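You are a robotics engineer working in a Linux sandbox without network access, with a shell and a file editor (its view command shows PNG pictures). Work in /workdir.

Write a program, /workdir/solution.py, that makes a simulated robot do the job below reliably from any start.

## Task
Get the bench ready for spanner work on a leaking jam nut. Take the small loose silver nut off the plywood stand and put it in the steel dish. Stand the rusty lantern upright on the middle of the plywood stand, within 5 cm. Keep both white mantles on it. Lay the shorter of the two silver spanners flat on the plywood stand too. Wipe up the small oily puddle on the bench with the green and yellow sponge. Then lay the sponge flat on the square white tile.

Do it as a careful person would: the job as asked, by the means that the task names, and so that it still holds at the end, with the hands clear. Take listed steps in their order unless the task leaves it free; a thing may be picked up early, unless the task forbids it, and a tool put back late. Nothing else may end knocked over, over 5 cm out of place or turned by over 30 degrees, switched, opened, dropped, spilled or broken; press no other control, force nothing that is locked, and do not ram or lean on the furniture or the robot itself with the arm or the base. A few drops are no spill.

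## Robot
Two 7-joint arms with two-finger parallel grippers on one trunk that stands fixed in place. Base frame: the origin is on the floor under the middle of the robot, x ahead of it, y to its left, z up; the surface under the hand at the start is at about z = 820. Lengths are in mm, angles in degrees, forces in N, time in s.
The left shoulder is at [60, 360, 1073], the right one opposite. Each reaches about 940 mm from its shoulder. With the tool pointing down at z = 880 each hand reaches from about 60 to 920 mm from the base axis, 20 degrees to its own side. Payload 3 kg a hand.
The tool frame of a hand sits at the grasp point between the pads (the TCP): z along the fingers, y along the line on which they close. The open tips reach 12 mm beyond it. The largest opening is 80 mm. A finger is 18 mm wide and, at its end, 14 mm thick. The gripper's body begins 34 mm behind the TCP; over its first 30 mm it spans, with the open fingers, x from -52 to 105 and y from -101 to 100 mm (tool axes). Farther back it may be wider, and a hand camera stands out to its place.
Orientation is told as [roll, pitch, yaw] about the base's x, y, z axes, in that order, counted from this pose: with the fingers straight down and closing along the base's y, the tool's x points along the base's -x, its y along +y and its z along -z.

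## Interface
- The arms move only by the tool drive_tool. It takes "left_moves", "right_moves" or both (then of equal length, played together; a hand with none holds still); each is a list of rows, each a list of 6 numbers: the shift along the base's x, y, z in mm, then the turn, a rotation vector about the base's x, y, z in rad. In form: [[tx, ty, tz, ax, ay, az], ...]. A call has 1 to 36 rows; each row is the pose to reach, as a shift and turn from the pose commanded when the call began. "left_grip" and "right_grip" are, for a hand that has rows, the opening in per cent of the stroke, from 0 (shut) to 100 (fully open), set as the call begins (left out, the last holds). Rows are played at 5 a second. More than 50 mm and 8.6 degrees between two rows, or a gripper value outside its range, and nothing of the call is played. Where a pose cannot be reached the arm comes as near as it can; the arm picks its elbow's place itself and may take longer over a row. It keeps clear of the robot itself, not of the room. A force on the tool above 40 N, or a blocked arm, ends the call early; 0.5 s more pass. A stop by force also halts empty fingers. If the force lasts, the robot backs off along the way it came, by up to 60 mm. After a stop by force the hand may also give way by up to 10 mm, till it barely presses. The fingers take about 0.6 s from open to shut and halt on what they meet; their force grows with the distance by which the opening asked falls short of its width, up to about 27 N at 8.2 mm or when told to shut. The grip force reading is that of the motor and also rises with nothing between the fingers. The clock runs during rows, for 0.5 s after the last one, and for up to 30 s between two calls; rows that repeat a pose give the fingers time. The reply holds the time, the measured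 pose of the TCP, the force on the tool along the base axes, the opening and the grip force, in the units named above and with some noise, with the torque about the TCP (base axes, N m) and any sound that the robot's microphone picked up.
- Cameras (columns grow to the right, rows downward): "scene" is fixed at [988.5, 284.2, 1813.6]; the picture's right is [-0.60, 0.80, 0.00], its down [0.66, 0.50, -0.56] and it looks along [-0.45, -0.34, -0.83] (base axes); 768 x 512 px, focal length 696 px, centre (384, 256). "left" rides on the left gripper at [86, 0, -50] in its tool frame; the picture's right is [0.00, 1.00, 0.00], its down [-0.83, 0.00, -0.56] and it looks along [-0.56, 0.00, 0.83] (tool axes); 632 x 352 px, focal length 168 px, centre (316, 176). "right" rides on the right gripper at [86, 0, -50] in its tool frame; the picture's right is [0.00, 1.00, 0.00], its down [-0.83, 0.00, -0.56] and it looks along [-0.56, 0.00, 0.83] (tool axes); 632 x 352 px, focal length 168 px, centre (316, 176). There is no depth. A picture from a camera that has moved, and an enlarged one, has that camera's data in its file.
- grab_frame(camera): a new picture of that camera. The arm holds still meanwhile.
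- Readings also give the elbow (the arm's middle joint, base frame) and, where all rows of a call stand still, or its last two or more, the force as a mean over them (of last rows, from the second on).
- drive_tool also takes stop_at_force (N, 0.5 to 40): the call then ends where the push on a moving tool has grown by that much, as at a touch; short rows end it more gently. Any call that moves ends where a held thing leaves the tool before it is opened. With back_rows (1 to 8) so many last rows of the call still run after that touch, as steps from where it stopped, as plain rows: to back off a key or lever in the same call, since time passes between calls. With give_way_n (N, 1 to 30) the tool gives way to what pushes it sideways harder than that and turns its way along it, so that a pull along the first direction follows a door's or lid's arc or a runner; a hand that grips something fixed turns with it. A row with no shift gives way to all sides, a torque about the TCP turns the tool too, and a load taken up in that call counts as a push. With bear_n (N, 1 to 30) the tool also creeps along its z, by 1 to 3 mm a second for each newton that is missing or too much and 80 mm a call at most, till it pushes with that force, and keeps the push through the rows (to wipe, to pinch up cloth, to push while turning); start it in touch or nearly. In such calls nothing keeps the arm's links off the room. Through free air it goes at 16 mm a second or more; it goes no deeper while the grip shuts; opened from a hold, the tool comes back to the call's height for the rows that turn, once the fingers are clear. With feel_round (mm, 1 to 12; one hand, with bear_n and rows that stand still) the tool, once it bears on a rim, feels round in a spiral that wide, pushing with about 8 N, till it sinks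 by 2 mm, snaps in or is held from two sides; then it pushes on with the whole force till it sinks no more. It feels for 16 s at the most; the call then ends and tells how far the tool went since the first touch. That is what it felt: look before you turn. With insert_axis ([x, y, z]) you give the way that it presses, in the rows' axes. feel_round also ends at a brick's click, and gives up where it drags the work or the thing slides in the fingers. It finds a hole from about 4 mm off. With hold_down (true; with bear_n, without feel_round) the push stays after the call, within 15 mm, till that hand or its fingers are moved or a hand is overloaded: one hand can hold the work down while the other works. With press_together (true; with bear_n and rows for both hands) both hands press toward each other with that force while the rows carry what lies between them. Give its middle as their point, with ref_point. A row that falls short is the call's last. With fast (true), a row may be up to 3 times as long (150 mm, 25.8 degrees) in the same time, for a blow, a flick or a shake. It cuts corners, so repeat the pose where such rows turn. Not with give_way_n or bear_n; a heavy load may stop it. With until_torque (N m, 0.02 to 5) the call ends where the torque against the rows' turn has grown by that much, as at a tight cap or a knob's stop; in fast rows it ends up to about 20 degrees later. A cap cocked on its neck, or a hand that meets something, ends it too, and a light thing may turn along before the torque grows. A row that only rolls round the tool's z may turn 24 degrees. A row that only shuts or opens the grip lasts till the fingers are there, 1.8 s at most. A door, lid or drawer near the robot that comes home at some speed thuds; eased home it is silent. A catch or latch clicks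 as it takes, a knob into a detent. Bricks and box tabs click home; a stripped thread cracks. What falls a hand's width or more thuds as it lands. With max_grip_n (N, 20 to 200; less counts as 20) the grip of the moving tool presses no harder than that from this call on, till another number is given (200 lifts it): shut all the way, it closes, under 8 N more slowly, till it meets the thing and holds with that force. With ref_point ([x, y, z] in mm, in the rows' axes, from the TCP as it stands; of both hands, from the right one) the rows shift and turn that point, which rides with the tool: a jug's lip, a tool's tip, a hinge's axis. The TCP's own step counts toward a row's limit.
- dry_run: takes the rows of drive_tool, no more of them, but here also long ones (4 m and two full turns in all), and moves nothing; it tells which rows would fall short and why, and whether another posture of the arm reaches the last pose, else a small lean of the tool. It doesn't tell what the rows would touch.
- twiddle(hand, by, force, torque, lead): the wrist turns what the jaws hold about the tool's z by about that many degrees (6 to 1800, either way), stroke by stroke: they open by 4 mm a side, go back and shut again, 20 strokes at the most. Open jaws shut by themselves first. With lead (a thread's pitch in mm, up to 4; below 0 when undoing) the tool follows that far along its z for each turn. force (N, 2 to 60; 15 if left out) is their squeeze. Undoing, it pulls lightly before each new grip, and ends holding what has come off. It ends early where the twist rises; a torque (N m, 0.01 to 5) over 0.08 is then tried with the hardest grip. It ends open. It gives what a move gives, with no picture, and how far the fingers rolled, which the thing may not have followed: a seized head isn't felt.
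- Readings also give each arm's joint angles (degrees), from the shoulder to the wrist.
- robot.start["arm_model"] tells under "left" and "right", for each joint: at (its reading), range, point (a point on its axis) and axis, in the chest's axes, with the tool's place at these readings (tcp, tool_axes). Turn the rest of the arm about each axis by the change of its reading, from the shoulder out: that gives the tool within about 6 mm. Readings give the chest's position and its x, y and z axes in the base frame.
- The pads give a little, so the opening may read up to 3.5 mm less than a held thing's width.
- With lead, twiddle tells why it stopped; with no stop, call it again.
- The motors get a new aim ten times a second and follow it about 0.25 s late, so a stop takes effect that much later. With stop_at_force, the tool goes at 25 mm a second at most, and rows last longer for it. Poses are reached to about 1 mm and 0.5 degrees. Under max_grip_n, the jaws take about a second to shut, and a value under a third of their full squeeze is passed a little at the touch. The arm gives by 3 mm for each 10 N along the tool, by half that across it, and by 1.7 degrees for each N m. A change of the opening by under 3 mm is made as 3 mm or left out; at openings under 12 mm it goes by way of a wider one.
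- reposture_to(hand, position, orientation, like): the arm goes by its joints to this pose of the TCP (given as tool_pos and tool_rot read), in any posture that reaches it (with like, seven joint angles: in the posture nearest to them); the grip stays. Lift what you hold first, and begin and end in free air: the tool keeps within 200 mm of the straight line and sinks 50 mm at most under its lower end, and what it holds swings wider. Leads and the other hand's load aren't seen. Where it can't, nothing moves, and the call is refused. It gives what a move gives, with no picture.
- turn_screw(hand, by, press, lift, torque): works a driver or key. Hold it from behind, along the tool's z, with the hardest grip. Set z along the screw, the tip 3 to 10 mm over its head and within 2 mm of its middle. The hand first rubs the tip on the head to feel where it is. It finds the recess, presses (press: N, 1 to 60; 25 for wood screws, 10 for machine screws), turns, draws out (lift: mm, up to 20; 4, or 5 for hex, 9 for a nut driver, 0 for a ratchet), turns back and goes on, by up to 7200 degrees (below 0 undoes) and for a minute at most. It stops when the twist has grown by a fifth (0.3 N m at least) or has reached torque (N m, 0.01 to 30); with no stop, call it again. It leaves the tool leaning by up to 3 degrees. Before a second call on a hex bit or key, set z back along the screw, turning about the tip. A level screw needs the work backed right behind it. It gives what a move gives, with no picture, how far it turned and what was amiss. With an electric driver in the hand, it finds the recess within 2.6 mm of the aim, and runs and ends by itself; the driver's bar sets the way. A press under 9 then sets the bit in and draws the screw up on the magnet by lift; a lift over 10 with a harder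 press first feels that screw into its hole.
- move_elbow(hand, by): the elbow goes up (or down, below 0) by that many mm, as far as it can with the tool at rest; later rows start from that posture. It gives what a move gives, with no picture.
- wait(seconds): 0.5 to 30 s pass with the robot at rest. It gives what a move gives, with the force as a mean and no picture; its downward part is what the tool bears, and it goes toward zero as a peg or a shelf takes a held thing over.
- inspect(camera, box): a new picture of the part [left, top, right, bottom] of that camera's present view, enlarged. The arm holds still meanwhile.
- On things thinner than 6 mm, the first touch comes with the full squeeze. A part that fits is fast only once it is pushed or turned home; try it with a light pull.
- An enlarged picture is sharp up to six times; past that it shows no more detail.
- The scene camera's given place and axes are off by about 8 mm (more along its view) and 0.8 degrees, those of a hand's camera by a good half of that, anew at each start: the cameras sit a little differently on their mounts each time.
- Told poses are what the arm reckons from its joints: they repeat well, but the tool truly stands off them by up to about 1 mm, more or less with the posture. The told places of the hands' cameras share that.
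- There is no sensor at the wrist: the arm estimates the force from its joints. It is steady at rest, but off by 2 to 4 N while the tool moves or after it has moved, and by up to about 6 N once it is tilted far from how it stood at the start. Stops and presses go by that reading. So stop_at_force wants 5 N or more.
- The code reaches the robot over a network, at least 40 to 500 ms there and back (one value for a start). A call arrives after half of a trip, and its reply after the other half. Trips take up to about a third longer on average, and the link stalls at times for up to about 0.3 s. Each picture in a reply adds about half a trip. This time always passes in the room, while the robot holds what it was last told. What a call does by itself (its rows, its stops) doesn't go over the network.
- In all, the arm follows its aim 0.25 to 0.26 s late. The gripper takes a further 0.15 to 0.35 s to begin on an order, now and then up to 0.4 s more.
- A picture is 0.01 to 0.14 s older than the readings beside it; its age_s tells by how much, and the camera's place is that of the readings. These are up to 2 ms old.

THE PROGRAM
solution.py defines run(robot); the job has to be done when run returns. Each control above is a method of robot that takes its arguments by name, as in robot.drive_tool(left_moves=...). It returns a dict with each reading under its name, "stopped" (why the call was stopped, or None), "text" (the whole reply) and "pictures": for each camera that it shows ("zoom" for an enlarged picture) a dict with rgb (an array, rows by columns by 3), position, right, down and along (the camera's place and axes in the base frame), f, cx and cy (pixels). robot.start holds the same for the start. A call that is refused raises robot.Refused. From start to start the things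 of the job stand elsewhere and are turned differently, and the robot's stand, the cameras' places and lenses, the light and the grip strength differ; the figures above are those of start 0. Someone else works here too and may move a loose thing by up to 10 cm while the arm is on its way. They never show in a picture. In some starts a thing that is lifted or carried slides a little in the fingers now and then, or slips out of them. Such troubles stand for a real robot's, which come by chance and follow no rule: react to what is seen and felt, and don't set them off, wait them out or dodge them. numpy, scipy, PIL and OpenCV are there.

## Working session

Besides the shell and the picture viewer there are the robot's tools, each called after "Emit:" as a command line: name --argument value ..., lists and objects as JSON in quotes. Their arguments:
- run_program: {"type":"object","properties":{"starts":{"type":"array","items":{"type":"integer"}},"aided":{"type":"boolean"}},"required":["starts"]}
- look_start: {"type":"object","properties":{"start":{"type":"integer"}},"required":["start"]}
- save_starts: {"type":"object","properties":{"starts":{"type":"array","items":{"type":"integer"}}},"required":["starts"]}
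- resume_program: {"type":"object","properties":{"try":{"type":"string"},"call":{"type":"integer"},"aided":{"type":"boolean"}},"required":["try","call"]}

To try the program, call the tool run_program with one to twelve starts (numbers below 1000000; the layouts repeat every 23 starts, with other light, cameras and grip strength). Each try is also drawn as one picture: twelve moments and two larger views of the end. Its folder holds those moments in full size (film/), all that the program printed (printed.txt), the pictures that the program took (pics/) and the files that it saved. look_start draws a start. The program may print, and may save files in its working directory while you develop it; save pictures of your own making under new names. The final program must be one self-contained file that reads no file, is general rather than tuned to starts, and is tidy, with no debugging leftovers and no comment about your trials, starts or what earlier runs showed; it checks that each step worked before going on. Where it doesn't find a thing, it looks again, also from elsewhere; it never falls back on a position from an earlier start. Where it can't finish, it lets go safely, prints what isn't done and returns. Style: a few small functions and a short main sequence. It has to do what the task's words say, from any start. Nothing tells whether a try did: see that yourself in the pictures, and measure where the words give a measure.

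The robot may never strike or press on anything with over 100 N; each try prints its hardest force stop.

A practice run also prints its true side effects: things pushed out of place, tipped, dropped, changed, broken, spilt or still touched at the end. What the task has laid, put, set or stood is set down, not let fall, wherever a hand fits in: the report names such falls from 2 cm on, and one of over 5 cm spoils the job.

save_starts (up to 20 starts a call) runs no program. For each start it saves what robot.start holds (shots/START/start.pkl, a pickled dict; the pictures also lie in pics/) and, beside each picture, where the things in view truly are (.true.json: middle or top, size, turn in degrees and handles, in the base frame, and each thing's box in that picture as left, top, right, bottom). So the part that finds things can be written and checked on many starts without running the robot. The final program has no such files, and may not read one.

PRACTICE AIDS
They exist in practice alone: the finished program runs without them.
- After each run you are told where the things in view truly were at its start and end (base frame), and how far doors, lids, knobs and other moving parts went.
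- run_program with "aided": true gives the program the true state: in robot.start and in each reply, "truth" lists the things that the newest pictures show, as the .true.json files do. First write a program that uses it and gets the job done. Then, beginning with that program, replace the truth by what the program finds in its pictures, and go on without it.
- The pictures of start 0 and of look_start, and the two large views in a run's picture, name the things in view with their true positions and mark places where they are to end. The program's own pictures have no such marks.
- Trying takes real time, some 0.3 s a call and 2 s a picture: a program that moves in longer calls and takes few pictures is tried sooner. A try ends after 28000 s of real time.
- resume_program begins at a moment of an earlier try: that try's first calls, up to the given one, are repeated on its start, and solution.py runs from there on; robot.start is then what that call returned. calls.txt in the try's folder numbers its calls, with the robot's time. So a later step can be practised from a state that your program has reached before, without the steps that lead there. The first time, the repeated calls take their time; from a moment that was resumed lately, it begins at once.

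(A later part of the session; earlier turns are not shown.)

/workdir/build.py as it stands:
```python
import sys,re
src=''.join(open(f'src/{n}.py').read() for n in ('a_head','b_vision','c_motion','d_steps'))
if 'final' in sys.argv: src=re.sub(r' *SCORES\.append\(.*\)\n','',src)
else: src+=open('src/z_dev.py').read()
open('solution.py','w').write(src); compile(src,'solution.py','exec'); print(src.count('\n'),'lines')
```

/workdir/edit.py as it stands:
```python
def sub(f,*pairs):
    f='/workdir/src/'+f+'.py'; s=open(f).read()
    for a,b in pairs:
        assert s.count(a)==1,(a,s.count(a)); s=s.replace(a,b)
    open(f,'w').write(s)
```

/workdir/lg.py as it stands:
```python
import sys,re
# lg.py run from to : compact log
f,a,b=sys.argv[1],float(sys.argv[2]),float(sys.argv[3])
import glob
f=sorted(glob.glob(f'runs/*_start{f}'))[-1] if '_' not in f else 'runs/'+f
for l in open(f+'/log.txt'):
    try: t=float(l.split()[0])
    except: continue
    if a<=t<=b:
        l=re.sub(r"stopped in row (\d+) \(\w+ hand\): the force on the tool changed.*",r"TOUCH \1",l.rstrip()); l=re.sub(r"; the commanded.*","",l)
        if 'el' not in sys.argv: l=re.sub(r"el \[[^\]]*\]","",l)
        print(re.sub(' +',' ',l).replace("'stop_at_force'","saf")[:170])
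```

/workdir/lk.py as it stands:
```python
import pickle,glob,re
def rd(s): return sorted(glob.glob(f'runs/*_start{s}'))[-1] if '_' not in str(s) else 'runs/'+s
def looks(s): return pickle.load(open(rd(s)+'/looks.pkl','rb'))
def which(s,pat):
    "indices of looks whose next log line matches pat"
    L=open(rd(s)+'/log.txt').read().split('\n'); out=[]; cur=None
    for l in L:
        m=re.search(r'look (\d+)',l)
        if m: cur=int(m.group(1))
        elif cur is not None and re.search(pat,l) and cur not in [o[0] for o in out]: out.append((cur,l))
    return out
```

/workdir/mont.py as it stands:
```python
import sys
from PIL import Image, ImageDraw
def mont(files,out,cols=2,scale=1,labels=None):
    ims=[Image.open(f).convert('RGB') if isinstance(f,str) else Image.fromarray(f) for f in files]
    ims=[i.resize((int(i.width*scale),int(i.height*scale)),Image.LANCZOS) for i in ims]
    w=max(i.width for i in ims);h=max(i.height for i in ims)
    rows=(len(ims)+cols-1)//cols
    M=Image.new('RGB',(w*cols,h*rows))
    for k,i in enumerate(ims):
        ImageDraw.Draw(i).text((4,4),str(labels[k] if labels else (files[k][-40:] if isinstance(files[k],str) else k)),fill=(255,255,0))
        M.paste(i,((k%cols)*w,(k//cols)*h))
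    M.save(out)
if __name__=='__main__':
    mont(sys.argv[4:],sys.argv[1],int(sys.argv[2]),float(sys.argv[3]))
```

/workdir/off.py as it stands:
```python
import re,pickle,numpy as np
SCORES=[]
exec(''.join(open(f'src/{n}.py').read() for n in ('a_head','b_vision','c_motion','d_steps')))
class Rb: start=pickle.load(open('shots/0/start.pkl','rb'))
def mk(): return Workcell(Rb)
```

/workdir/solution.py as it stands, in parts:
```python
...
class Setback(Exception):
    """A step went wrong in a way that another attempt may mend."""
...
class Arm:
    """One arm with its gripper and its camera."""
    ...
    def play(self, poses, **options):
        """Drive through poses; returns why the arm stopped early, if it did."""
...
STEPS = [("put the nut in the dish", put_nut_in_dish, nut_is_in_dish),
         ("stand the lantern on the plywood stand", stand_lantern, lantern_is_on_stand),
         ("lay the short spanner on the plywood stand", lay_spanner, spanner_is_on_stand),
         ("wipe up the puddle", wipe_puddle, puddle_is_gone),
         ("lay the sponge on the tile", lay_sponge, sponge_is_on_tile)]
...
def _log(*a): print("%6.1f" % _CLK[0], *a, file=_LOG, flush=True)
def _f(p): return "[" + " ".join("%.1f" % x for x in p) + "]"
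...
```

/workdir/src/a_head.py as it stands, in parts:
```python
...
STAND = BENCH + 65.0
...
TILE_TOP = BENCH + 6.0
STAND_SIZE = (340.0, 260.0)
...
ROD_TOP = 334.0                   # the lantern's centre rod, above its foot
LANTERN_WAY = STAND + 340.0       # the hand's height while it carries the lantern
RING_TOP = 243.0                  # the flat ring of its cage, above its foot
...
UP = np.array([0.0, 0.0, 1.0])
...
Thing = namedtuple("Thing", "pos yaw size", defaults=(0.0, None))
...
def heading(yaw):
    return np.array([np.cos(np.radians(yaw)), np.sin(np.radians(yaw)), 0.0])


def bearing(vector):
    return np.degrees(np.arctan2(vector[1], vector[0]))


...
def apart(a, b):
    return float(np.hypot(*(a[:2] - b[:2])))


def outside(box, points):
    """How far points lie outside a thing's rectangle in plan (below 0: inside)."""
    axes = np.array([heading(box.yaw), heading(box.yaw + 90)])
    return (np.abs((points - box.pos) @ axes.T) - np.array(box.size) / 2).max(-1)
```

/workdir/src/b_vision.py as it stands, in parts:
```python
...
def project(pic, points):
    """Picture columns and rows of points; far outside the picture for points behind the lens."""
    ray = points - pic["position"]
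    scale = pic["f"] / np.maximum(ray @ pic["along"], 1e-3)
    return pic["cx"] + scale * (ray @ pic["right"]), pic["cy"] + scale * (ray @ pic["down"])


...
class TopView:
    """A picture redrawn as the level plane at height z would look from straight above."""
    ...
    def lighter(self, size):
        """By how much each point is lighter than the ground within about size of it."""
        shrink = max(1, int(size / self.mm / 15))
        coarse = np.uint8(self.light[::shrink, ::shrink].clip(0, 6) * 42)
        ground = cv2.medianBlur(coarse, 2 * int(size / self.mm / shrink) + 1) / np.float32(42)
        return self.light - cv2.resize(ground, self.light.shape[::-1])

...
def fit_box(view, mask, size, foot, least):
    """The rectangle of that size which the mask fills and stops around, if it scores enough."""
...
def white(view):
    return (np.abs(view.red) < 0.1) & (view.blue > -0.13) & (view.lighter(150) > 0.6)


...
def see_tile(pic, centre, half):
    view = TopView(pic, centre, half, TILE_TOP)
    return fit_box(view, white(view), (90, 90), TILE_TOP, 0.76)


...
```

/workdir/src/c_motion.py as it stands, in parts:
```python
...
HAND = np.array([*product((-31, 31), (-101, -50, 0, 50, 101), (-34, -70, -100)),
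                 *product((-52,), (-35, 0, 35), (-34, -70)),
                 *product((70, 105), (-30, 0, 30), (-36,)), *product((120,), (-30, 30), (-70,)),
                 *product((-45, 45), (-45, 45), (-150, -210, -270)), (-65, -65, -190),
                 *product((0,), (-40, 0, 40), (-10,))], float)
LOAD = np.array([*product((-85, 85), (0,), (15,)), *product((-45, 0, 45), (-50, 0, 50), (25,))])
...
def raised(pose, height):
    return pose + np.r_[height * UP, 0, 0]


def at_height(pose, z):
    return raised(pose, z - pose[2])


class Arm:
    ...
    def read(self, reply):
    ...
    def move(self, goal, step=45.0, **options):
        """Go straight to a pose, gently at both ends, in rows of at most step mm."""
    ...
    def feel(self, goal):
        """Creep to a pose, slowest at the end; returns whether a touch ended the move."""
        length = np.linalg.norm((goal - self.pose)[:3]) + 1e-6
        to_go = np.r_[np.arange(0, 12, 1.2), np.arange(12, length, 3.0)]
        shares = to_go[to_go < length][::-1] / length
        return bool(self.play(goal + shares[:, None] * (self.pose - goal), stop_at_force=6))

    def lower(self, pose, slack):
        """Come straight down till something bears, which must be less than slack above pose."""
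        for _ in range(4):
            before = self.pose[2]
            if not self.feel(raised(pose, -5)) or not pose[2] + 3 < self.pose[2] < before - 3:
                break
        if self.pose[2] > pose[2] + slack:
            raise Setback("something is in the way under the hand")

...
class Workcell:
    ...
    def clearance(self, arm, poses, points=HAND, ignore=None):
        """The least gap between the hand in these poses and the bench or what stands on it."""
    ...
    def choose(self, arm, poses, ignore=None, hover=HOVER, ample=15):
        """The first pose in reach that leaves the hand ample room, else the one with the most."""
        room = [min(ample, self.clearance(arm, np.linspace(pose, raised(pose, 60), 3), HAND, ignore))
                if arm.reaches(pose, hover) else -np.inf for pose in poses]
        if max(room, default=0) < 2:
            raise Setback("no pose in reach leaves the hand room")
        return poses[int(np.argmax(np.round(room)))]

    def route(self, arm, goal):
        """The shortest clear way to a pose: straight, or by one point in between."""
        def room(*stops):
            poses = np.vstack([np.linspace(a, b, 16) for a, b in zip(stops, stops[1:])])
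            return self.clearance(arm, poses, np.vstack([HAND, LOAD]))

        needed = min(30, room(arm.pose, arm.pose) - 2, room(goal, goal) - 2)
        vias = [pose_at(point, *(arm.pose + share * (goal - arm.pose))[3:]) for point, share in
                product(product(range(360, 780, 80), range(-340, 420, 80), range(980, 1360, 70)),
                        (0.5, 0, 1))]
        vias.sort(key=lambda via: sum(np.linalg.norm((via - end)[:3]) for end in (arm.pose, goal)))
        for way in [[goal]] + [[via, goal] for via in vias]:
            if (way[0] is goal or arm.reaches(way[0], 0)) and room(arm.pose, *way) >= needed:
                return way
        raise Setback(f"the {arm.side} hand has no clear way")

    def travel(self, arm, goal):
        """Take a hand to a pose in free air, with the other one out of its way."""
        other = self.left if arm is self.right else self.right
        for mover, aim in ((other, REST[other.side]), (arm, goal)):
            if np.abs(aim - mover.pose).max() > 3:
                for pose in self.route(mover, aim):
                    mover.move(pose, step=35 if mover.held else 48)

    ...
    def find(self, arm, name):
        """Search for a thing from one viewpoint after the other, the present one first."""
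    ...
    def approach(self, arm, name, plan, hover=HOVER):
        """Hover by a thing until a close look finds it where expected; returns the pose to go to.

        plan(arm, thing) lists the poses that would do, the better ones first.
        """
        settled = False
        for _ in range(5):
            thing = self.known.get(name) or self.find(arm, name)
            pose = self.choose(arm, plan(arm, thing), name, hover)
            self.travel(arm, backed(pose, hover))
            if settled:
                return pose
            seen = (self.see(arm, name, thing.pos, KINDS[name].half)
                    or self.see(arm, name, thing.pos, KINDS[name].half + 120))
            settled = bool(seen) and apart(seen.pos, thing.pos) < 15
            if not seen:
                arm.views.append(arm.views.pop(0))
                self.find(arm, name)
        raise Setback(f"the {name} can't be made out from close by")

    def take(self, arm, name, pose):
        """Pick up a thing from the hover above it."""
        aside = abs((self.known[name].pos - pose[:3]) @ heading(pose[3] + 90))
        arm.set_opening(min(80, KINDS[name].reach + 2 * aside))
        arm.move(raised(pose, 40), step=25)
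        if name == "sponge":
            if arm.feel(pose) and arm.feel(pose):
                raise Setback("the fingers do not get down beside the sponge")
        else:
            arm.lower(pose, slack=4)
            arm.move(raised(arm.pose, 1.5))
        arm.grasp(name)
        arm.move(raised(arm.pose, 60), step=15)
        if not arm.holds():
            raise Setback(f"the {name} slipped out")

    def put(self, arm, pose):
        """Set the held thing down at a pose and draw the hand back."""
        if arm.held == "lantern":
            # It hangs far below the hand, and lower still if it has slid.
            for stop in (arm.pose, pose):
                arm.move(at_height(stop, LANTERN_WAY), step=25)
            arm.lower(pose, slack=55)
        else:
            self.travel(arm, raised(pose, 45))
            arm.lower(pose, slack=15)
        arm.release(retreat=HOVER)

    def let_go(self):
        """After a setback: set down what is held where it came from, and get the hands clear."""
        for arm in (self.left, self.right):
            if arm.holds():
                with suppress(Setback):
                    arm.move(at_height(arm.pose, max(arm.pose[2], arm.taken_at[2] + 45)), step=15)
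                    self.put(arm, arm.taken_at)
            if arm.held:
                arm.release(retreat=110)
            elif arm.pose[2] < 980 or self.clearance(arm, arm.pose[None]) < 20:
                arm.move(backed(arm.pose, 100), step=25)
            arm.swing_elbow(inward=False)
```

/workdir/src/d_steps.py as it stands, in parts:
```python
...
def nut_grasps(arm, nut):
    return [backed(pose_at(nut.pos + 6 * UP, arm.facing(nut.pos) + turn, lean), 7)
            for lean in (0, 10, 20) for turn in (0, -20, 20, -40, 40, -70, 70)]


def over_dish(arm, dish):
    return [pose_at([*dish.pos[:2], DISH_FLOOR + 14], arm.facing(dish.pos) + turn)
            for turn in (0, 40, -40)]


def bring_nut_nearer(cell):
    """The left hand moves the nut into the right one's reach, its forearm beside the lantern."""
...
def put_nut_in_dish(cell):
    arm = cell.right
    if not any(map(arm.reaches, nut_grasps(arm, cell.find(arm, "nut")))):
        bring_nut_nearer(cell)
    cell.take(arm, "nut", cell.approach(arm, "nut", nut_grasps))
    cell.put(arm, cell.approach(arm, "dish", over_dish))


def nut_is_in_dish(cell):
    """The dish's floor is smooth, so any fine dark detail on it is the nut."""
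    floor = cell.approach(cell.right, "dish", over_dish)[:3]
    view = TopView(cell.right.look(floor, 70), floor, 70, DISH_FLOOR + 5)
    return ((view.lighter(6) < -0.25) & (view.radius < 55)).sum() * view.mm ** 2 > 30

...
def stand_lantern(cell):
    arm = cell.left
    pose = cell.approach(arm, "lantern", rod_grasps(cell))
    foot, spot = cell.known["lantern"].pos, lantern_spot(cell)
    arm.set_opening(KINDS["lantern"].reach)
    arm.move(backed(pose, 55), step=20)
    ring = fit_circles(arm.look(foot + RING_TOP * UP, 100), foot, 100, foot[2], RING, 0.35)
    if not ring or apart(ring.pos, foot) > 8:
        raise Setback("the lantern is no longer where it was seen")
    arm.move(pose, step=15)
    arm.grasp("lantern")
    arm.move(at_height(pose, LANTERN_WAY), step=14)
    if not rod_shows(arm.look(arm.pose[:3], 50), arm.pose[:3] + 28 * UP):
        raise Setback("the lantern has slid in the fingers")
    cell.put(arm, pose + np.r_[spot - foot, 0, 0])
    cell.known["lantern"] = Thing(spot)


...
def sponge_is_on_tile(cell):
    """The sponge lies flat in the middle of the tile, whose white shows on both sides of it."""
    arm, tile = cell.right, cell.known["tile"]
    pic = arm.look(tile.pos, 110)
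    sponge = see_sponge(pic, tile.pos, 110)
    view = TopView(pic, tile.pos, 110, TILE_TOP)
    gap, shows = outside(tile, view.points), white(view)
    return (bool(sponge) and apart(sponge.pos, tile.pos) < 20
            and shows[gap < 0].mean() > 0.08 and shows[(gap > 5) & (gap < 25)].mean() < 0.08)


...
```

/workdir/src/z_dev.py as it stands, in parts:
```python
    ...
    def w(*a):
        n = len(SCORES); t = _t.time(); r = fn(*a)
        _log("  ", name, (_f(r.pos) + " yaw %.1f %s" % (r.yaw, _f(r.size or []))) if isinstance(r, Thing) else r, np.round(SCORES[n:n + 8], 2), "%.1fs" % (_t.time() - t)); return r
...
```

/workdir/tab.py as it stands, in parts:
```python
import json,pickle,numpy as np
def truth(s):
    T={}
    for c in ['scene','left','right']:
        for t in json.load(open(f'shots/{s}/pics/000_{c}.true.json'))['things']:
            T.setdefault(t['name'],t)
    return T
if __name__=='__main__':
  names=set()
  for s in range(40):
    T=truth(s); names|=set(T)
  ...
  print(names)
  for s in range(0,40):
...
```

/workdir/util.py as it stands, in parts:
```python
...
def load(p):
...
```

View /workdir/m.png

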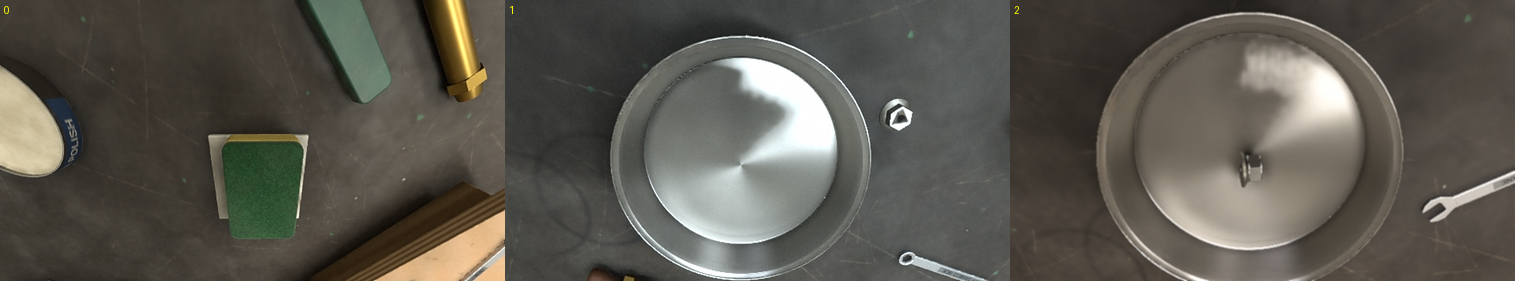

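```bash
cd /workdir && python lg.py 209 12 42 | grep -v "look\|choose" | cut -c1-120 | head -14; echo; python lg.py 209 143 162 | grep " r n" | cut -c1-120; python lg.py 209 186 232 | grep " r n" | cut -c1-110;  echo; python lg.py 219 120 330 | grep -B2 SETB | cut -c1-130; python lg.py 211 40 130 | grep "rod_shows\|TOUCH\|see_lant" | cut -c1-120
```

```text
 17.6 r n17 [706.8 89.3 1029.6 34.6 19.9] op 79.9 gf 0.0 F [0.1 0.4 0.3] 
 17.6 see_nut [747.0 121.3 885.0] yaw 0.0 [] [0.5] 0.1s
 19.3 r n1 [706.5 91.4 1029.2 35.1 19.9] op 79.9 gf 0.1 F [-0.7 0.1 0.5] 
 20.8 r n1 {'right_grip': 50.00000000000003} [706.3 91.6 1029.4 35.1 19.9] op 40.1 gf 0.1 F [-0.9 -0.1 0.0] 
 23.0 r n7 [744.7 119.8 936.5 35.1 19.9] op 40.1 gf 0.0 F [-1.0 0.4 0.9] 
 28.1 r n21 {saf: 6} [745.3 120.4 899.8 35.1 20.2] op 40.1 gf 0.1 F [-1.4 0.8 1.3] TOUCH 21
 29.2 r n1 [745.2 120.5 900.6 35.2 20.2] op 40.1 gf 0.1 F [-1.3 1.3 0.4] 
 30.6 r n1 {'right_grip': 0.0} [745.3 120.4 900.7 35.1 19.9] op 16.8 gf 33.7 F [-0.5 1.0 -0.8] 
 32.9 r n7 [745.3 120.5 961.9 35.1 20.0] op 16.8 gf 33.7 F [-0.6 0.5 -1.3] 
 38.0 r n21 [441.4 -231.1 987.6 18.7 0.1] op 0.0 gf 26.4 F [1.0 0.5 -1.8] stopped in row 21 (right hand): the held thing
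 38.0 SETBACK stopped in row 21 (right hand): the held thing left the tool
 39.4 r n1 {'right_grip': 50.0} [441.6 -230.9 987.5 18.7 0.1] op 40.1 gf 0.0 F [0.9 0.6 -1.8] 
 41.7 r n7 [441.1 -231.0 1097.5 18.7 0.1] op 40.1 gf 0.1 F [0.0 0.4 -0.4] 

 143.6 r n1 {'right_grip': 0.0} [457.6 -40.8 834.1 86.7 -0.2] op 11.0 gf 33.7 F [-1.0 -1.1 -0.2] 
 145.8 r n7 [457.9 -41.2 894.4 86.7 -0.1] op 11.0 gf 34.1 F [-0.1 0.7 -0.5] 
 149.1 r n8 [599.8 -99.7 979.3 86.7 -0.3] op 11.0 gf 34.1 F [-1.4 1.4 -1.1] 
 152.3 r n12 [636.3 -55.2 943.7 35.3 -0.2] op 11.0 gf 33.7 F [-0.4 -0.5 -0.3] 
 157.9 r n23 {saf: 6} [636.8 -55.6 898.9 34.9 0.0] op 11.0 gf 33.7 F [0.5 -0.6 -0.6] TOUCH 23
 159.3 r n1 {'right_grip': 40.0} [636.8 -55.6 898.9 34.9 0.0] op 31.9 gf 0.0 F [0.6 -0.9 -1.0] 
 162.0 r n9 [636.4 -55.2 1038.8 34.9 0.0] op 31.9 gf 0.1 F [0.4 0.5 -1.3] 
 186.9 r n7 [323.4 -36.3 901.7 -4.0 -0.1] op 42.0 gf 6.7 F [-0.5 1.1 -0.9] 
 190.4 r n13 [479.9 123.4 1070.7 5.0 0.2] op 42.0 gf 6.9 F [-0.6 0.4 1.0] 
 192.1 r n1 [475.1 119.8 1071.6 5.0 0.0] op 42.0 gf 7.1 F [-0.9 0.7 -1.4] 
 195.0 r n10 [472.5 43.9 885.7 5.0 0.0] op 42.0 gf 6.2 F [-0.8 0.3 0.5] 
 200.7 r n23 {saf: 6} [472.6 44.2 839.8 5.0 0.3] op 42.0 gf 6.9 F [-0.8 0.8 2.3] TOUCH 23
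 204.6 r n15 {'bear_n': 6} [459.8 193.3 838.2 5.0 0.1] op 42.2 gf 7.6 F [-0.2 -3.7 5.3] 
 208.4 r n15 {'bear_n': 6} [481.5 47.6 836.6 5.1 0.1] op 42.2 gf 7.6 F [-2.4 4.3 4.5] 
 212.3 r n15 [470.1 191.5 836.0 5.1 0.1] op 42.2 gf 7.6 F [0.0 -5.4 5.7] 
 216.1 r n15 [490.8 48.7 835.9 4.9 -0.1] op 42.0 gf 6.6 F [-1.4 2.6 4.1] 
 220.0 r n15 [481.4 193.6 835.5 4.5 0.2] op 42.0 gf 6.8 F [-1.4 -4.3 5.5] 
 223.8 r n15 [470.7 45.9 835.5 5.0 0.1] op 42.0 gf 7.0 F [1.1 3.2 4.4] 
 225.9 r n6 [471.1 43.5 903.4 5.5 -0.1] op 42.0 gf 6.8 F [-2.1 0.7 -0.8] 
 228.6 r n9 [475.4 120.3 1070.4 5.0 -0.1] op 42.0 gf 6.3 F [-0.4 0.4 -1.1] 

 189.3 choose 504 [736.9 -157.1 899.0 37.0 0.0] room 23
 191.8 r n7 [576.2 -97.2 961.2 4.9 -0.2] op 0.0 gf 16.9 F [-0.4 -0.1 -0.9] stopped in row 5 (right hand): the held thing left the 
 191.8 SETBACK stopped in row 5 (right hand): the held thing left the tool
 42.7 r n23 {saf: 6} [450.0 -360.4 851.3 0.1 0.2] op 14.4 gf 29.2 F [-0.3 3.0 -0.1] TOUCH 18
 44.1 r n7 {saf: 6} [450.2 -360.5 851.3 -0.1 0.0] op 14.4 gf 28.7 F [0.9 1.8 0.3] TOUCH 3
 55.1 see_lantern [500.3 200.4 820.0] yaw 0.0 [] [0.72] 0.2s
 66.4 rod_shows False [0.5] 0.0s
 70.6 l n36 {saf: 6} [497.4 201.6 1224.9 -28.9 45.0] op 4.4 gf 28.8 F [0.8 1.7 -10.0] TOUCH 3
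 75.7 see_lantern [498.6 200.7 820.0] yaw 0.0 [] [0.7] 0.2s
 75.7 see_lantern [498.6 200.7 820.0] yaw 0.0 [] [0.71] 0.2s
 85.8 rod_shows False [0.51] 0.0s
 95.1 l n36 {saf: 6} [496.0 201.8 1152.8 -29.0 45.2] op 4.4 gf 28.3 F [1.1 0.8 -7.9] TOUCH 27
 96.5 l n22 {saf: 6} [495.7 201.7 1152.7 -29.0 45.3] op 4.4 gf 29.1 F [-0.3 1.8 -8.6] TOUCH 4
 101.8 see_lantern [499.4 200.5 820.0] yaw 0.0 [] [0.71] 0.2s
 101.8 see_lantern [499.4 200.5 820.0] yaw 0.0 [] [0.7] 0.2s
 112.0 rod_shows True [0.11] 0.0s
 122.5 l n24 {saf: 6} [752.6 4.3 1183.7 -29.0 45.2] op 4.8 gf 29.0 F [1.0 2.8 -6.9] TOUCH 19
 123.7 l n10 {saf: 6} [752.4 4.7 1183.4 -28.9 45.1] op 4.8 gf 29.0 F [0.1 1.8 -8.5] TOUCH 3
 128.8 see_lantern [753.5 3.7 885.0] yaw 0.0 [] [0.17 0.61] 0.5s
```

```bash
cd /workdir && cat > t9.py <<'EOF'
from off import *
from lk import *
import glob,re
for r in sorted(glob.glob('runs/01[78]_*'))+sorted(glob.glob('runs/009_*')):
    r=r[5:]; w=which(r,'sponge_is_on_tile')
    if not w: continue
    i=w[0][0]; pic,c,h=looks(r)[i]
    l=[l for k,l in which(r,r'see_tile \[') if k<i][-1]
    tile=Thing(c,float(re.search(r'yaw (\S+)',l).group(1)),(90,90))
    view=TopView(pic,c,110,TILE_TOP); gap=outside(tile,view.points)
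    out=[]
    for th in (0.6,0.45,0.3):
        s=(np.abs(view.red)<0.1)&(view.blue>-0.13)&(view.lighter(150)>th)
        out.append("%.2f/%.2f"%(s[gap<0].mean(),s[(gap>5)&(gap<25)].mean()))
    for th in (0.6,0.4):
        s=(np.abs(view.red)<0.15)&(view.blue>-0.25)&(view.lighter(150)>th)
        out.append("%.2f/%.2f"%(s[gap<0].mean(),s[(gap>5)&(gap<25)].mean()))
    print(r,out)
EOF
python t9.py; python - <<'EOF'
import json,glob,numpy as np,sys
sys.path.insert(0,'/workdir')
from off import *
out=[]
for s in range(23):
    T={}
    for f in glob.glob(f'/workdir/shots/{s}/pics/*.true.json'):
        for t in json.load(open(f))['things']: T.setdefault(t['name'],t)
    try:
        st=T['plywood work stand']; st=Thing(np.array(st.get('top') or st['centre']),st['yaw'],STAND_SIZE); d=np.array(T['steel parts dish']['centre']); n=np.array(T['hood nut']['centre'])
        u=(n-d)*[1,1,0]; u/=np.linalg.norm(u); out.append(round(float(outside(st,d+100*u))))
    except KeyError as e: out.append(None)
print(out)
EOF
```

```text
017_start201 ['0.08/0.00', '0.11/0.00', '0.14/0.00', '0.08/0.00', '0.12/0.00']
017_start205 ['0.22/0.00', '0.22/0.00', '0.22/0.10', '0.22/0.00', '0.23/0.01']
018_start208 ['0.14/0.00', '0.16/0.00', '0.17/0.00', '0.14/0.00', '0.18/0.00']
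018_start209 ['0.15/0.00', '0.16/0.00', '0.17/0.00', '0.16/0.00', '0.17/0.00']
018_start210 ['0.16/0.00', '0.17/0.00', '0.18/0.00', '0.16/0.00', '0.18/0.00']
018_start211 ['0.15/0.00', '0.15/0.00', '0.16/0.00', '0.15/0.00', '0.16/0.00']
018_start212 ['0.14/0.00', '0.15/0.00', '0.15/0.00', '0.14/0.00', '0.16/0.00']
018_start213 ['0.12/0.00', '0.16/0.00', '0.16/0.00', '0.12/0.00', '0.17/0.00']
018_start214 ['0.16/0.00', '0.17/0.00', '0.17/0.05', '0.16/0.00', '0.18/0.00']
018_start215 ['0.05/0.00', '0.10/0.00', '0.13/0.00', '0.05/0.00', '0.12/0.00']
018_start216 ['0.10/0.00', '0.11/0.00', '0.16/0.00', '0.11/0.00', '0.13/0.00']
018_start217 ['0.11/0.00', '0.15/0.00', '0.16/0.00', '0.11/0.00', '0.16/0.00']
018_start218 ['0.15/0.00', '0.16/0.00', '0.16/0.00', '0.16/0.00', '0.17/0.00']
018_start219 ['0.13/0.00', '0.15/0.00', '0.16/0.00', '0.13/0.00', '0.16/0.00']
009_start200 ['0.16/0.00', '0.17/0.00', '0.18/0.00', '0.17/0.00', '0.19/0.00']
009_start202 ['0.13/0.00', '0.14/0.00', '0.15/0.00', '0.13/0.00', '0.15/0.00']
009_start203 ['0.10/0.00', '0.11/0.00', '0.11/0.01', '0.11/0.00', '0.12/0.00']
009_start204 ['0.19/0.00', '0.19/0.00', '0.19/0.01', '0.20/0.00', '0.21/0.00']
009_start205 ['0.21/0.00', '0.22/0.00', '0.22/0.10', '0.22/0.00', '0.22/0.01']
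009_start206 ['0.14/0.00', '0.16/0.00', '0.16/0.01', '0.15/0.00', '0.17/0.00']
009_start207 ['0.15/0.00', '0.16/0.00', '0.16/0.00', '0.15/0.00', '0.16/0.00']
[121, 174, 85, 119, 148, 151, 114, 147, 157, 128, 139, 130, 152, 84, 212, 101, 160, 197, 190, 190, 132, 176, 146]
```

```bash
cd /workdir && python - <<'EOF'
from edit import sub
sub('b_vision',('(view.lighter(150) > 0.6)','(view.lighter(150) > 0.45)'))
sub('a_head',('''LANTERN_WAY = ''','''CARRY = STAND + 45.0              # the hand's height while it carries small things
LANTERN_WAY = '''),("# the hand's height while it carries the lantern","# and while it carries the lantern"))
sub('c_motion',
('''        for _ in range(4):
            before = self.pose[2]
            if not self.feel(raised(pose, -5)) or not pose[2] + 3 < self.pose[2] < before - 3:
                break
''','''        stops = [np.inf] * 2
        while self.feel(raised(pose, -5)) and self.pose[2] > pose[2] + 3:
            # The force is only an estimate: an early touch counts once it comes three times.
            stops.append(self.pose[2])
            if stops[-3] - stops[-1] < 3:
                break
'''),
('''            return self.clearance(arm, poses, np.vstack([HAND, LOAD]))

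''','''            return self.clearance(arm, poses, outline)

        outline = HAND if arm.held == "nut" else np.vstack([HAND, LOAD])
'''),
('''range(980, 1360, 70)),
                        (0.5, 0, 1))]''','''CARRY + np.arange(0, 430, 70)),
                        (0.5, 0, 1))]'''),
('step=35 if mover.held else 48','step=22 if mover.held else 48'),
('''        arm.move(raised(arm.pose, 60), step=15)
''','''        arm.move(at_height(arm.pose, max(CARRY, arm.pose[2] + 25)), step=15)
'''),
('''            self.travel(arm, raised(pose, 45))
''','''            self.travel(arm, raised(pose, clear))
'''),
('''    def put(self, arm, pose):
        """Set the held thing down at a pose and draw the hand back."""''','''    def put(self, arm, pose, clear=31):
        """Bring the held thing low over a pose, set it down and draw the hand back."""'''),
('''                    arm.move(at_height(arm.pose, max(arm.pose[2], arm.taken_at[2] + 45)), step=15)
                    self.put(arm, arm.taken_at)
''','''                    arm.move(at_height(arm.pose, max(arm.pose[2], CARRY)), step=15)
                    self.put(arm, arm.taken_at, clear=max(31, CARRY - arm.taken_at[2]))
'''))
sub('d_steps',
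('''    arm = cell.right
    if not any(map(arm.reaches, nut_grasps(arm, cell.find(arm, "nut")))):
        bring_nut_nearer(cell)
    cell.take(arm, "nut", cell.approach(arm, "nut", nut_grasps))
    cell.put(arm, cell.approach(arm, "dish", over_dish))
''','''    arm = cell.right
    if not any(map(arm.reaches, nut_grasps(arm, cell.find(arm, "nut")))):
        bring_nut_nearer(cell)
    goal = cell.choose(arm, over_dish(arm, cell.known["dish"]), "dish")
    cell.take(arm, "nut", cell.approach(arm, "nut", nut_grasps))
    # The hand comes down beside the dish, so that the nut is never high above it.
    beside = goal + np.r_[110 * heading(bearing(arm.pose - goal)), 0, 0]
    cell.travel(arm, at_height(beside, CARRY))
    arm.move(raised(beside, 40), step=15)
    arm.move(raised(goal, 40), step=20)
    cell.set_down(arm, goal, slack=15)
'''),
('''    cell.put(arm, pose + np.r_[spot - foot, 0, 0])
''','''    cell.put(arm, pose + np.r_[spot - foot, 0, 0])
'''),
('shows[gap < 0].mean() > 0.08','shows[gap < 0].mean() > 0.04'),
('    for _ in range(5):\n        for action','    for _ in range(8):\n        for action'))
s=open('src/c_motion.py').read(); i=s.index('    def put(self'); print(s[i:])
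EOF
```

```text
    def put(self, arm, pose, clear=31):
        """Bring the held thing low over a pose, set it down and draw the hand back."""
        if arm.held == "lantern":
            # It hangs far below the hand, and lower still if it has slid.
            for stop in (arm.pose, pose):
                arm.move(at_height(stop, LANTERN_WAY), step=25)
            arm.lower(pose, slack=55)
        else:
            self.travel(arm, raised(pose, clear))
            arm.lower(pose, slack=15)
        arm.release(retreat=HOVER)

    def let_go(self):
        """After a setback: set down what is held where it came from, and get the hands clear."""
        for arm in (self.left, self.right):
            if arm.holds():
                with suppress(Setback):
                    arm.move(at_height(arm.pose, max(arm.pose[2], CARRY)), step=15)
                    self.put(arm, arm.taken_at, clear=max(31, CARRY - arm.taken_at[2]))
            if arm.held:
                arm.release(retreat=110)
            elif arm.pose[2] < 980 or self.clearance(arm, arm.pose[None]) < 20:
                arm.move(backed(arm.pose, 100), step=25)
            arm.swing_elbow(inward=False)
```

```bash
cd /workdir && python - <<'EOF'
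from edit import sub
sub('c_motion',
('''    def put(self, arm, pose, clear=31):
        """Bring the held thing low over a pose, set it down and draw the hand back."""''','''    def put(self, arm, pose, height=CARRY):
        """Bring the hand over a pose at that height, set the held thing down and draw back."""'''),
('''raised(pose, clear))''','''at_height(pose, height))'''),
(''', clear=max(31, CARRY - arm.taken_at[2]))''',''')'''),
('''max(CARRY, arm.pose[2] + 25)), step=15)''','''CARRY), step=15)'''))
sub('d_steps',('''    arm.move(raised(goal, 40), step=20)
    cell.set_down(arm, goal, slack=15)
''','''    cell.put(arm, goal, goal[2] + 40)
'''))
EOF
python build.py; cat > t10.py <<'EOF'
from off import *
from lk import *
import glob,re
for r in sorted(glob.glob('runs/01[78]_*'))+sorted(glob.glob('runs/009_*')):
    r=r[5:]; L=looks(r); out=[]
    for i,l in which(r,'see_tile')[:3]:
        SCORES.clear(); t=see_tile(*L[i]); m=re.search(r'see_tile \[(\S+) (\S+)',l)
        out.append("%s>%.2f d%.0f"%(re.findall(r'\[([^\[]*)\] \S+s$',l)[0],SCORES[0], apart(t.pos,np.array(m.groups(),float)) if t and m else -1))
    print(r[9:],*out,end=' | ')
EOF
python t10.py; sed -n 1,60p t6.py | head -50
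```

```text
928 lines
201 0.94>0.82 d1 0.82>0.91 d4 | 205 0.98>0.94 d1 0.99>0.99 d0 | 208 0.89>0.76 d-1 1.>1.00 d0 | 209 0.98>0.93 d2 0.99>0.99 d0 | 210 0.91>0.80 d0 0.99>1.00 d0 | 211 0.99>0.98 d0 0.98>0.99 d0 | 212 0.88>0.75 d-1 0.99>1.00 d0 | 213 0.94>0.81 d0 0.99>1.00 d0 | 214 0.95>0.85 d0 0.99>0.99 d0 | 215 0.96>0.86 d1 1.>1.00 d0 1.>1.00 d0 | 216 0.86>0.81 d0 0.99>1.00 d0 | 217 0.99>0.95 d0 0.98>0.99 d0 | 218 0.97>0.88 d0 0.99>0.99 d0 | 219 0.87>0.75 d-1 0.98>0.99 d0 | 200 0.79>0.78 d1 1.>1.00 d0 | 201 | 202 0.99>0.98 d1 0.99>1.00 d0 | 203 0.87>0.69 d-1 1.>1.00 d0 | 204 0.94>0.93 d1 1.>1.00 d0 | 205 0.98>0.95 d2 0.99>1.00 d0 | 206 0.88>0.80 d1 0.99>1.00 d0 | 207 1.>0.96 d0 0.98>0.99 d0 | from off import *
from tab import truth
# plan every layout offline
for s in range(23):
    T=truth(s); T.update({k:v for k,v in truth(s+23 if s<17 else s).items() if k not in T}); cell=mk(); R,L=cell.right,cell.left
    def th(n,z,**k): t=T[n]; return Thing(np.array([*t.get('centre',t.get('top'))[:2],z],float),t.get('yaw',0),**k)
    K=cell.known; K['stand']=th('plywood work stand',885,size=(340,260)); K['dish']=th('steel parts dish',820); K['lantern']=th('pressure lantern',820); K['lantern'].pos[0]+=10
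    nut=th('hood nut',885); out=[]
    def ch(tag,arm,poses,*a):
        try: p=cell.choose(arm,poses,*a)
        except Setback: out.append(tag+' FAIL'); return
        out.append('%s#%d y%+.0f l%.0f r%.0f'%(tag,[q is p for q in poses].index(True),p[3]-arm.facing(p),p[4],cell.clearance(arm,np.linspace(p,raised(p,60),3),HAND,a[0] if a else None))); return p
    arm=R if any(map(R.reaches,nut_grasps(R,nut))) else L
    ch('nut'+arm.side[0],arm,nut_grasps(arm,nut))
    if arm is L: ch('again',R,nut_grasps(R,Thing(on_stand(K['stand'],-50,-40))))
    K['lantern']=Thing(lantern_spot(cell)); ch('lan',L,rod_grasps(cell)(L,K['lantern']),'lantern',110)
    ch('sp',R,spanner_grasps(R,th('five-sixteenths spanner',820)))
    stand=K['stand']; spots=[on_stand(stand,*o) for o in product(range(-70,0,4),range(-130,-90,4))]
    ch('put',R,[pose_at(spot+14*UP-GRIP_BACK*heading(yaw),yaw) for spot in spots for yaw in depthwise(stand)+np.arange(10,50,4) if spanner_rests(cell,spot,yaw,21)],None,140,24)
    import json
    tile=th('glue drip tile',826); lean=next((l for l in (0,8) if R.reaches(over_tile(l)(R,tile)[0],220)),16)
    ch('spo',R,sponge_grasps(lean)(R,th('sponge',820)._replace(yaw=json.load(open('spyaw.json'))[str(s)])))
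    ch('tile',R,over_tile(lean)(R,tile),'tile',220)
    print(s,' | '.join(o for o in out if o[:2] in ('sp','ti')))
```

```bash
cd /workdir && python - <<'EOF'
from edit import sub
sub('b_vision',('''def white(view):''','''def white(view, by):'''),('(view.lighter(150) > 0.45)','(view.lighter(150) > by)'),
('''    return fit_box(view, white(view), (90, 90), TILE_TOP, 0.76)
''','''    fits = (fit_box(view, white(view, by), (90, 90), TILE_TOP, 0.8) for by in (0.8, 0.6, 0.45))
    return next(filter(None, fits), None)
'''))
sub('d_steps',('white(view)','white(view, 0.45)'))
EOF
sed -i 's/SCORES\[0\]/SCORES[-1]/; s/"%s>%.2f d%.0f"%(/"%d:%s>%.2f d%.0f"%(len(SCORES),/' t10.py; python t10.py; python build.py
```

```text
201 1:0.94>0.99 d0 2:0.82>0.82 d0 | 205 1:0.98>0.98 d0 1:0.99>0.97 d0 | 208 1:0.89>0.95 d0 1:1.>0.99 d0 | 209 1:0.98>0.98 d1 1:0.99>0.95 d0 | 210 1:0.91>0.99 d1 1:0.99>0.96 d0 | 211 1:0.99>0.98 d0 1:0.98>0.97 d0 | 212 1:0.88>0.99 d1 1:0.99>0.98 d0 | 213 1:0.94>1.00 d0 1:0.99>0.98 d0 | 214 1:0.95>0.99 d0 1:0.99>0.97 d0 | 215 1:0.96>0.99 d1 1:1.>0.99 d0 1:1.>0.99 d0 | 216 1:0.86>0.87 d1 1:0.99>0.98 d0 | 217 1:0.99>0.98 d1 1:0.98>0.96 d0 | 218 1:0.97>0.99 d1 1:0.99>0.97 d0 | 219 1:0.87>0.96 d0 1:0.98>0.96 d0 | 200 3:0.79>0.78 d-1 1:1.>0.99 d0 | 201 | 202 1:0.99>0.98 d0 1:0.99>0.97 d0 | 203 1:0.87>1.00 d1 1:1.>0.98 d0 | 204 1:0.94>0.90 d1 1:1.>0.99 d0 | 205 1:0.98>0.98 d1 1:0.99>0.98 d0 | 206 1:0.88>0.99 d0 1:0.99>0.96 d0 | 207 1:1.>0.98 d1 1:0.98>0.96 d0 | 929 lines
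```

```bash
cd /workdir && python - <<'EOF'
from edit import sub
sub('b_vision',('TILE_TOP, 0.8) for','TILE_TOP, 0.76) for'))
EOF
cat > t11.py <<'EOF'
from off import *
from lk import *
from mont import mont
import glob,re
ims=[];lab=[]
for r in ['018_start210','018_start219','018_start209','017_start205','008_start112','008_start117']:
    L=looks(r); w=which(r,r'see_nut \[')
    for i,l in w[2:]:
        p=np.array(re.search(r'\[(.*?)\]',l).group(1).split(),float); pic=L[i][0]
        u,v=project(pic,p+5*UP); s=pic['f']*22/np.linalg.norm(p-pic['position'])
        M=np.array([[60/s,0,60-u*60/s],[0,60/s,60-v*60/s]])
        ims.append(cv2.warpAffine(np.ascontiguousarray(pic['rgb']),M,(120,120),flags=cv2.INTER_CUBIC)); lab.append(r[9:]+' '+re.findall(r'\[([^\[]*)\] \S+s$',l)[0][-4:])
mont(ims,'m.png',10,1.2,lab)
EOF
python t11.py; python lg.py 210 38 75 | grep "see_nut\|grip': 0" | cut -c1-110
```

```text
 40.4 see_nut None [] 0.1s
 40.4 see_nut None [0.13] 0.1s
 40.4 see_nut [221.1 -168.9 820.0] yaw 0.0 [] [0.32 0.39] 0.1s
 44.5 see_nut None [] 0.0s
 44.5 see_nut None [] 0.1s
 48.5 see_nut None [0.28] 0.1s
 48.5 see_nut [496.3 -194.2 820.0] yaw 0.0 [] [0.21 0.11 0.54] 0.1s
 52.0 see_nut None [] 0.1s
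 52.0 see_nut [564.1 -146.4 820.0] yaw 0.0 [] [0.38] 0.1s
 55.5 see_nut [558.2 -146.2 820.0] yaw 0.0 [] [0.35] 0.1s
 65.8 r n1 {'right_grip': 0.0} [558.6 -145.7 833.5 23.2 0.4] op 10.3 gf 21.4 F [-0.2 0.2 -0.4] 
```

View /workdir/m.png

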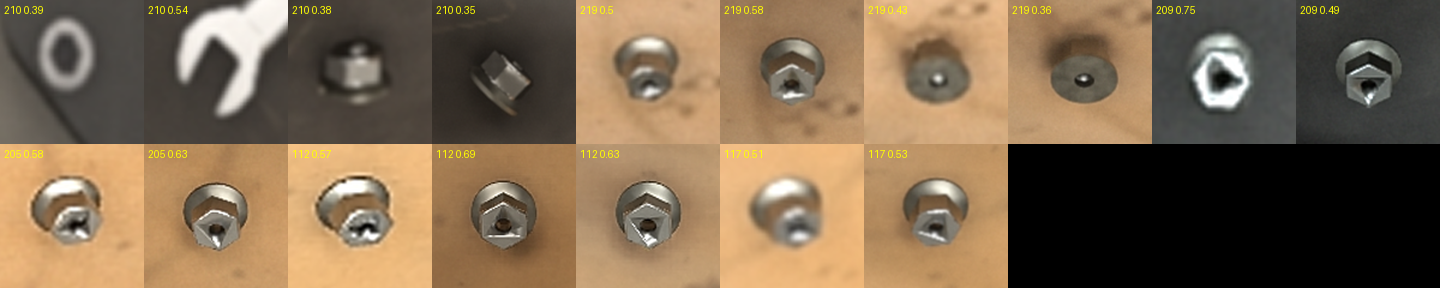

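```bash
cd /workdir && python - <<'EOF'
from edit import sub
sub('b_vision',('''            if patch.size[0] < 40 and patch.size[1] > 9:
''','''            whole = np.abs(patch.pos - centre)[:2].max() < half - 22
            if whole and patch.size[0] < 40 and patch.size[1] > 9:
'''))
EOF
cat > src/z_drop.py <<'EOF'


# ---- practice only: let a carried thing fall on the way
import random as _r
_r.seed(int(_t.time() * 1000))
_move = Arm.move
def _move2(self, goal, step=45.0, **o):
    way = np.linalg.norm((goal - self.pose)[:2])
    if DROPS.get(self.held, 0) > 0 and way > 120 and self.side == "right":
        DROPS[self.held] -= 1
        n = max(4, int(way / step * np.pi / 2) + 1)
        shares = (1 - np.cos(np.linspace(0, np.pi, n + 1)[1:])) / 2
        poses = self.pose + shares[:, None] * (goal - self.pose)
        k = int(np.searchsorted(shares, _r.uniform(*DROP_AT)))
        self.play(poses[:k + 1])
        self.play(poses[k:k + 3], right_grip=min(100, (self.opening + 25) / 0.8))
        _log("DROPPED at", _f(self.pose))
        raise Setback("dropped on purpose")
    return _move(self, goal, step, **o)
Arm.move = _move2
EOF
python build.py; cat src/z_drop.py >> solution.py; cat >> solution.py <<'EOF'
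DROPS = {"nut": 1}; DROP_AT = (0.5, 0.97)
STEPS[:] = STEPS[:1]
EOF
```

```text
930 lines
```

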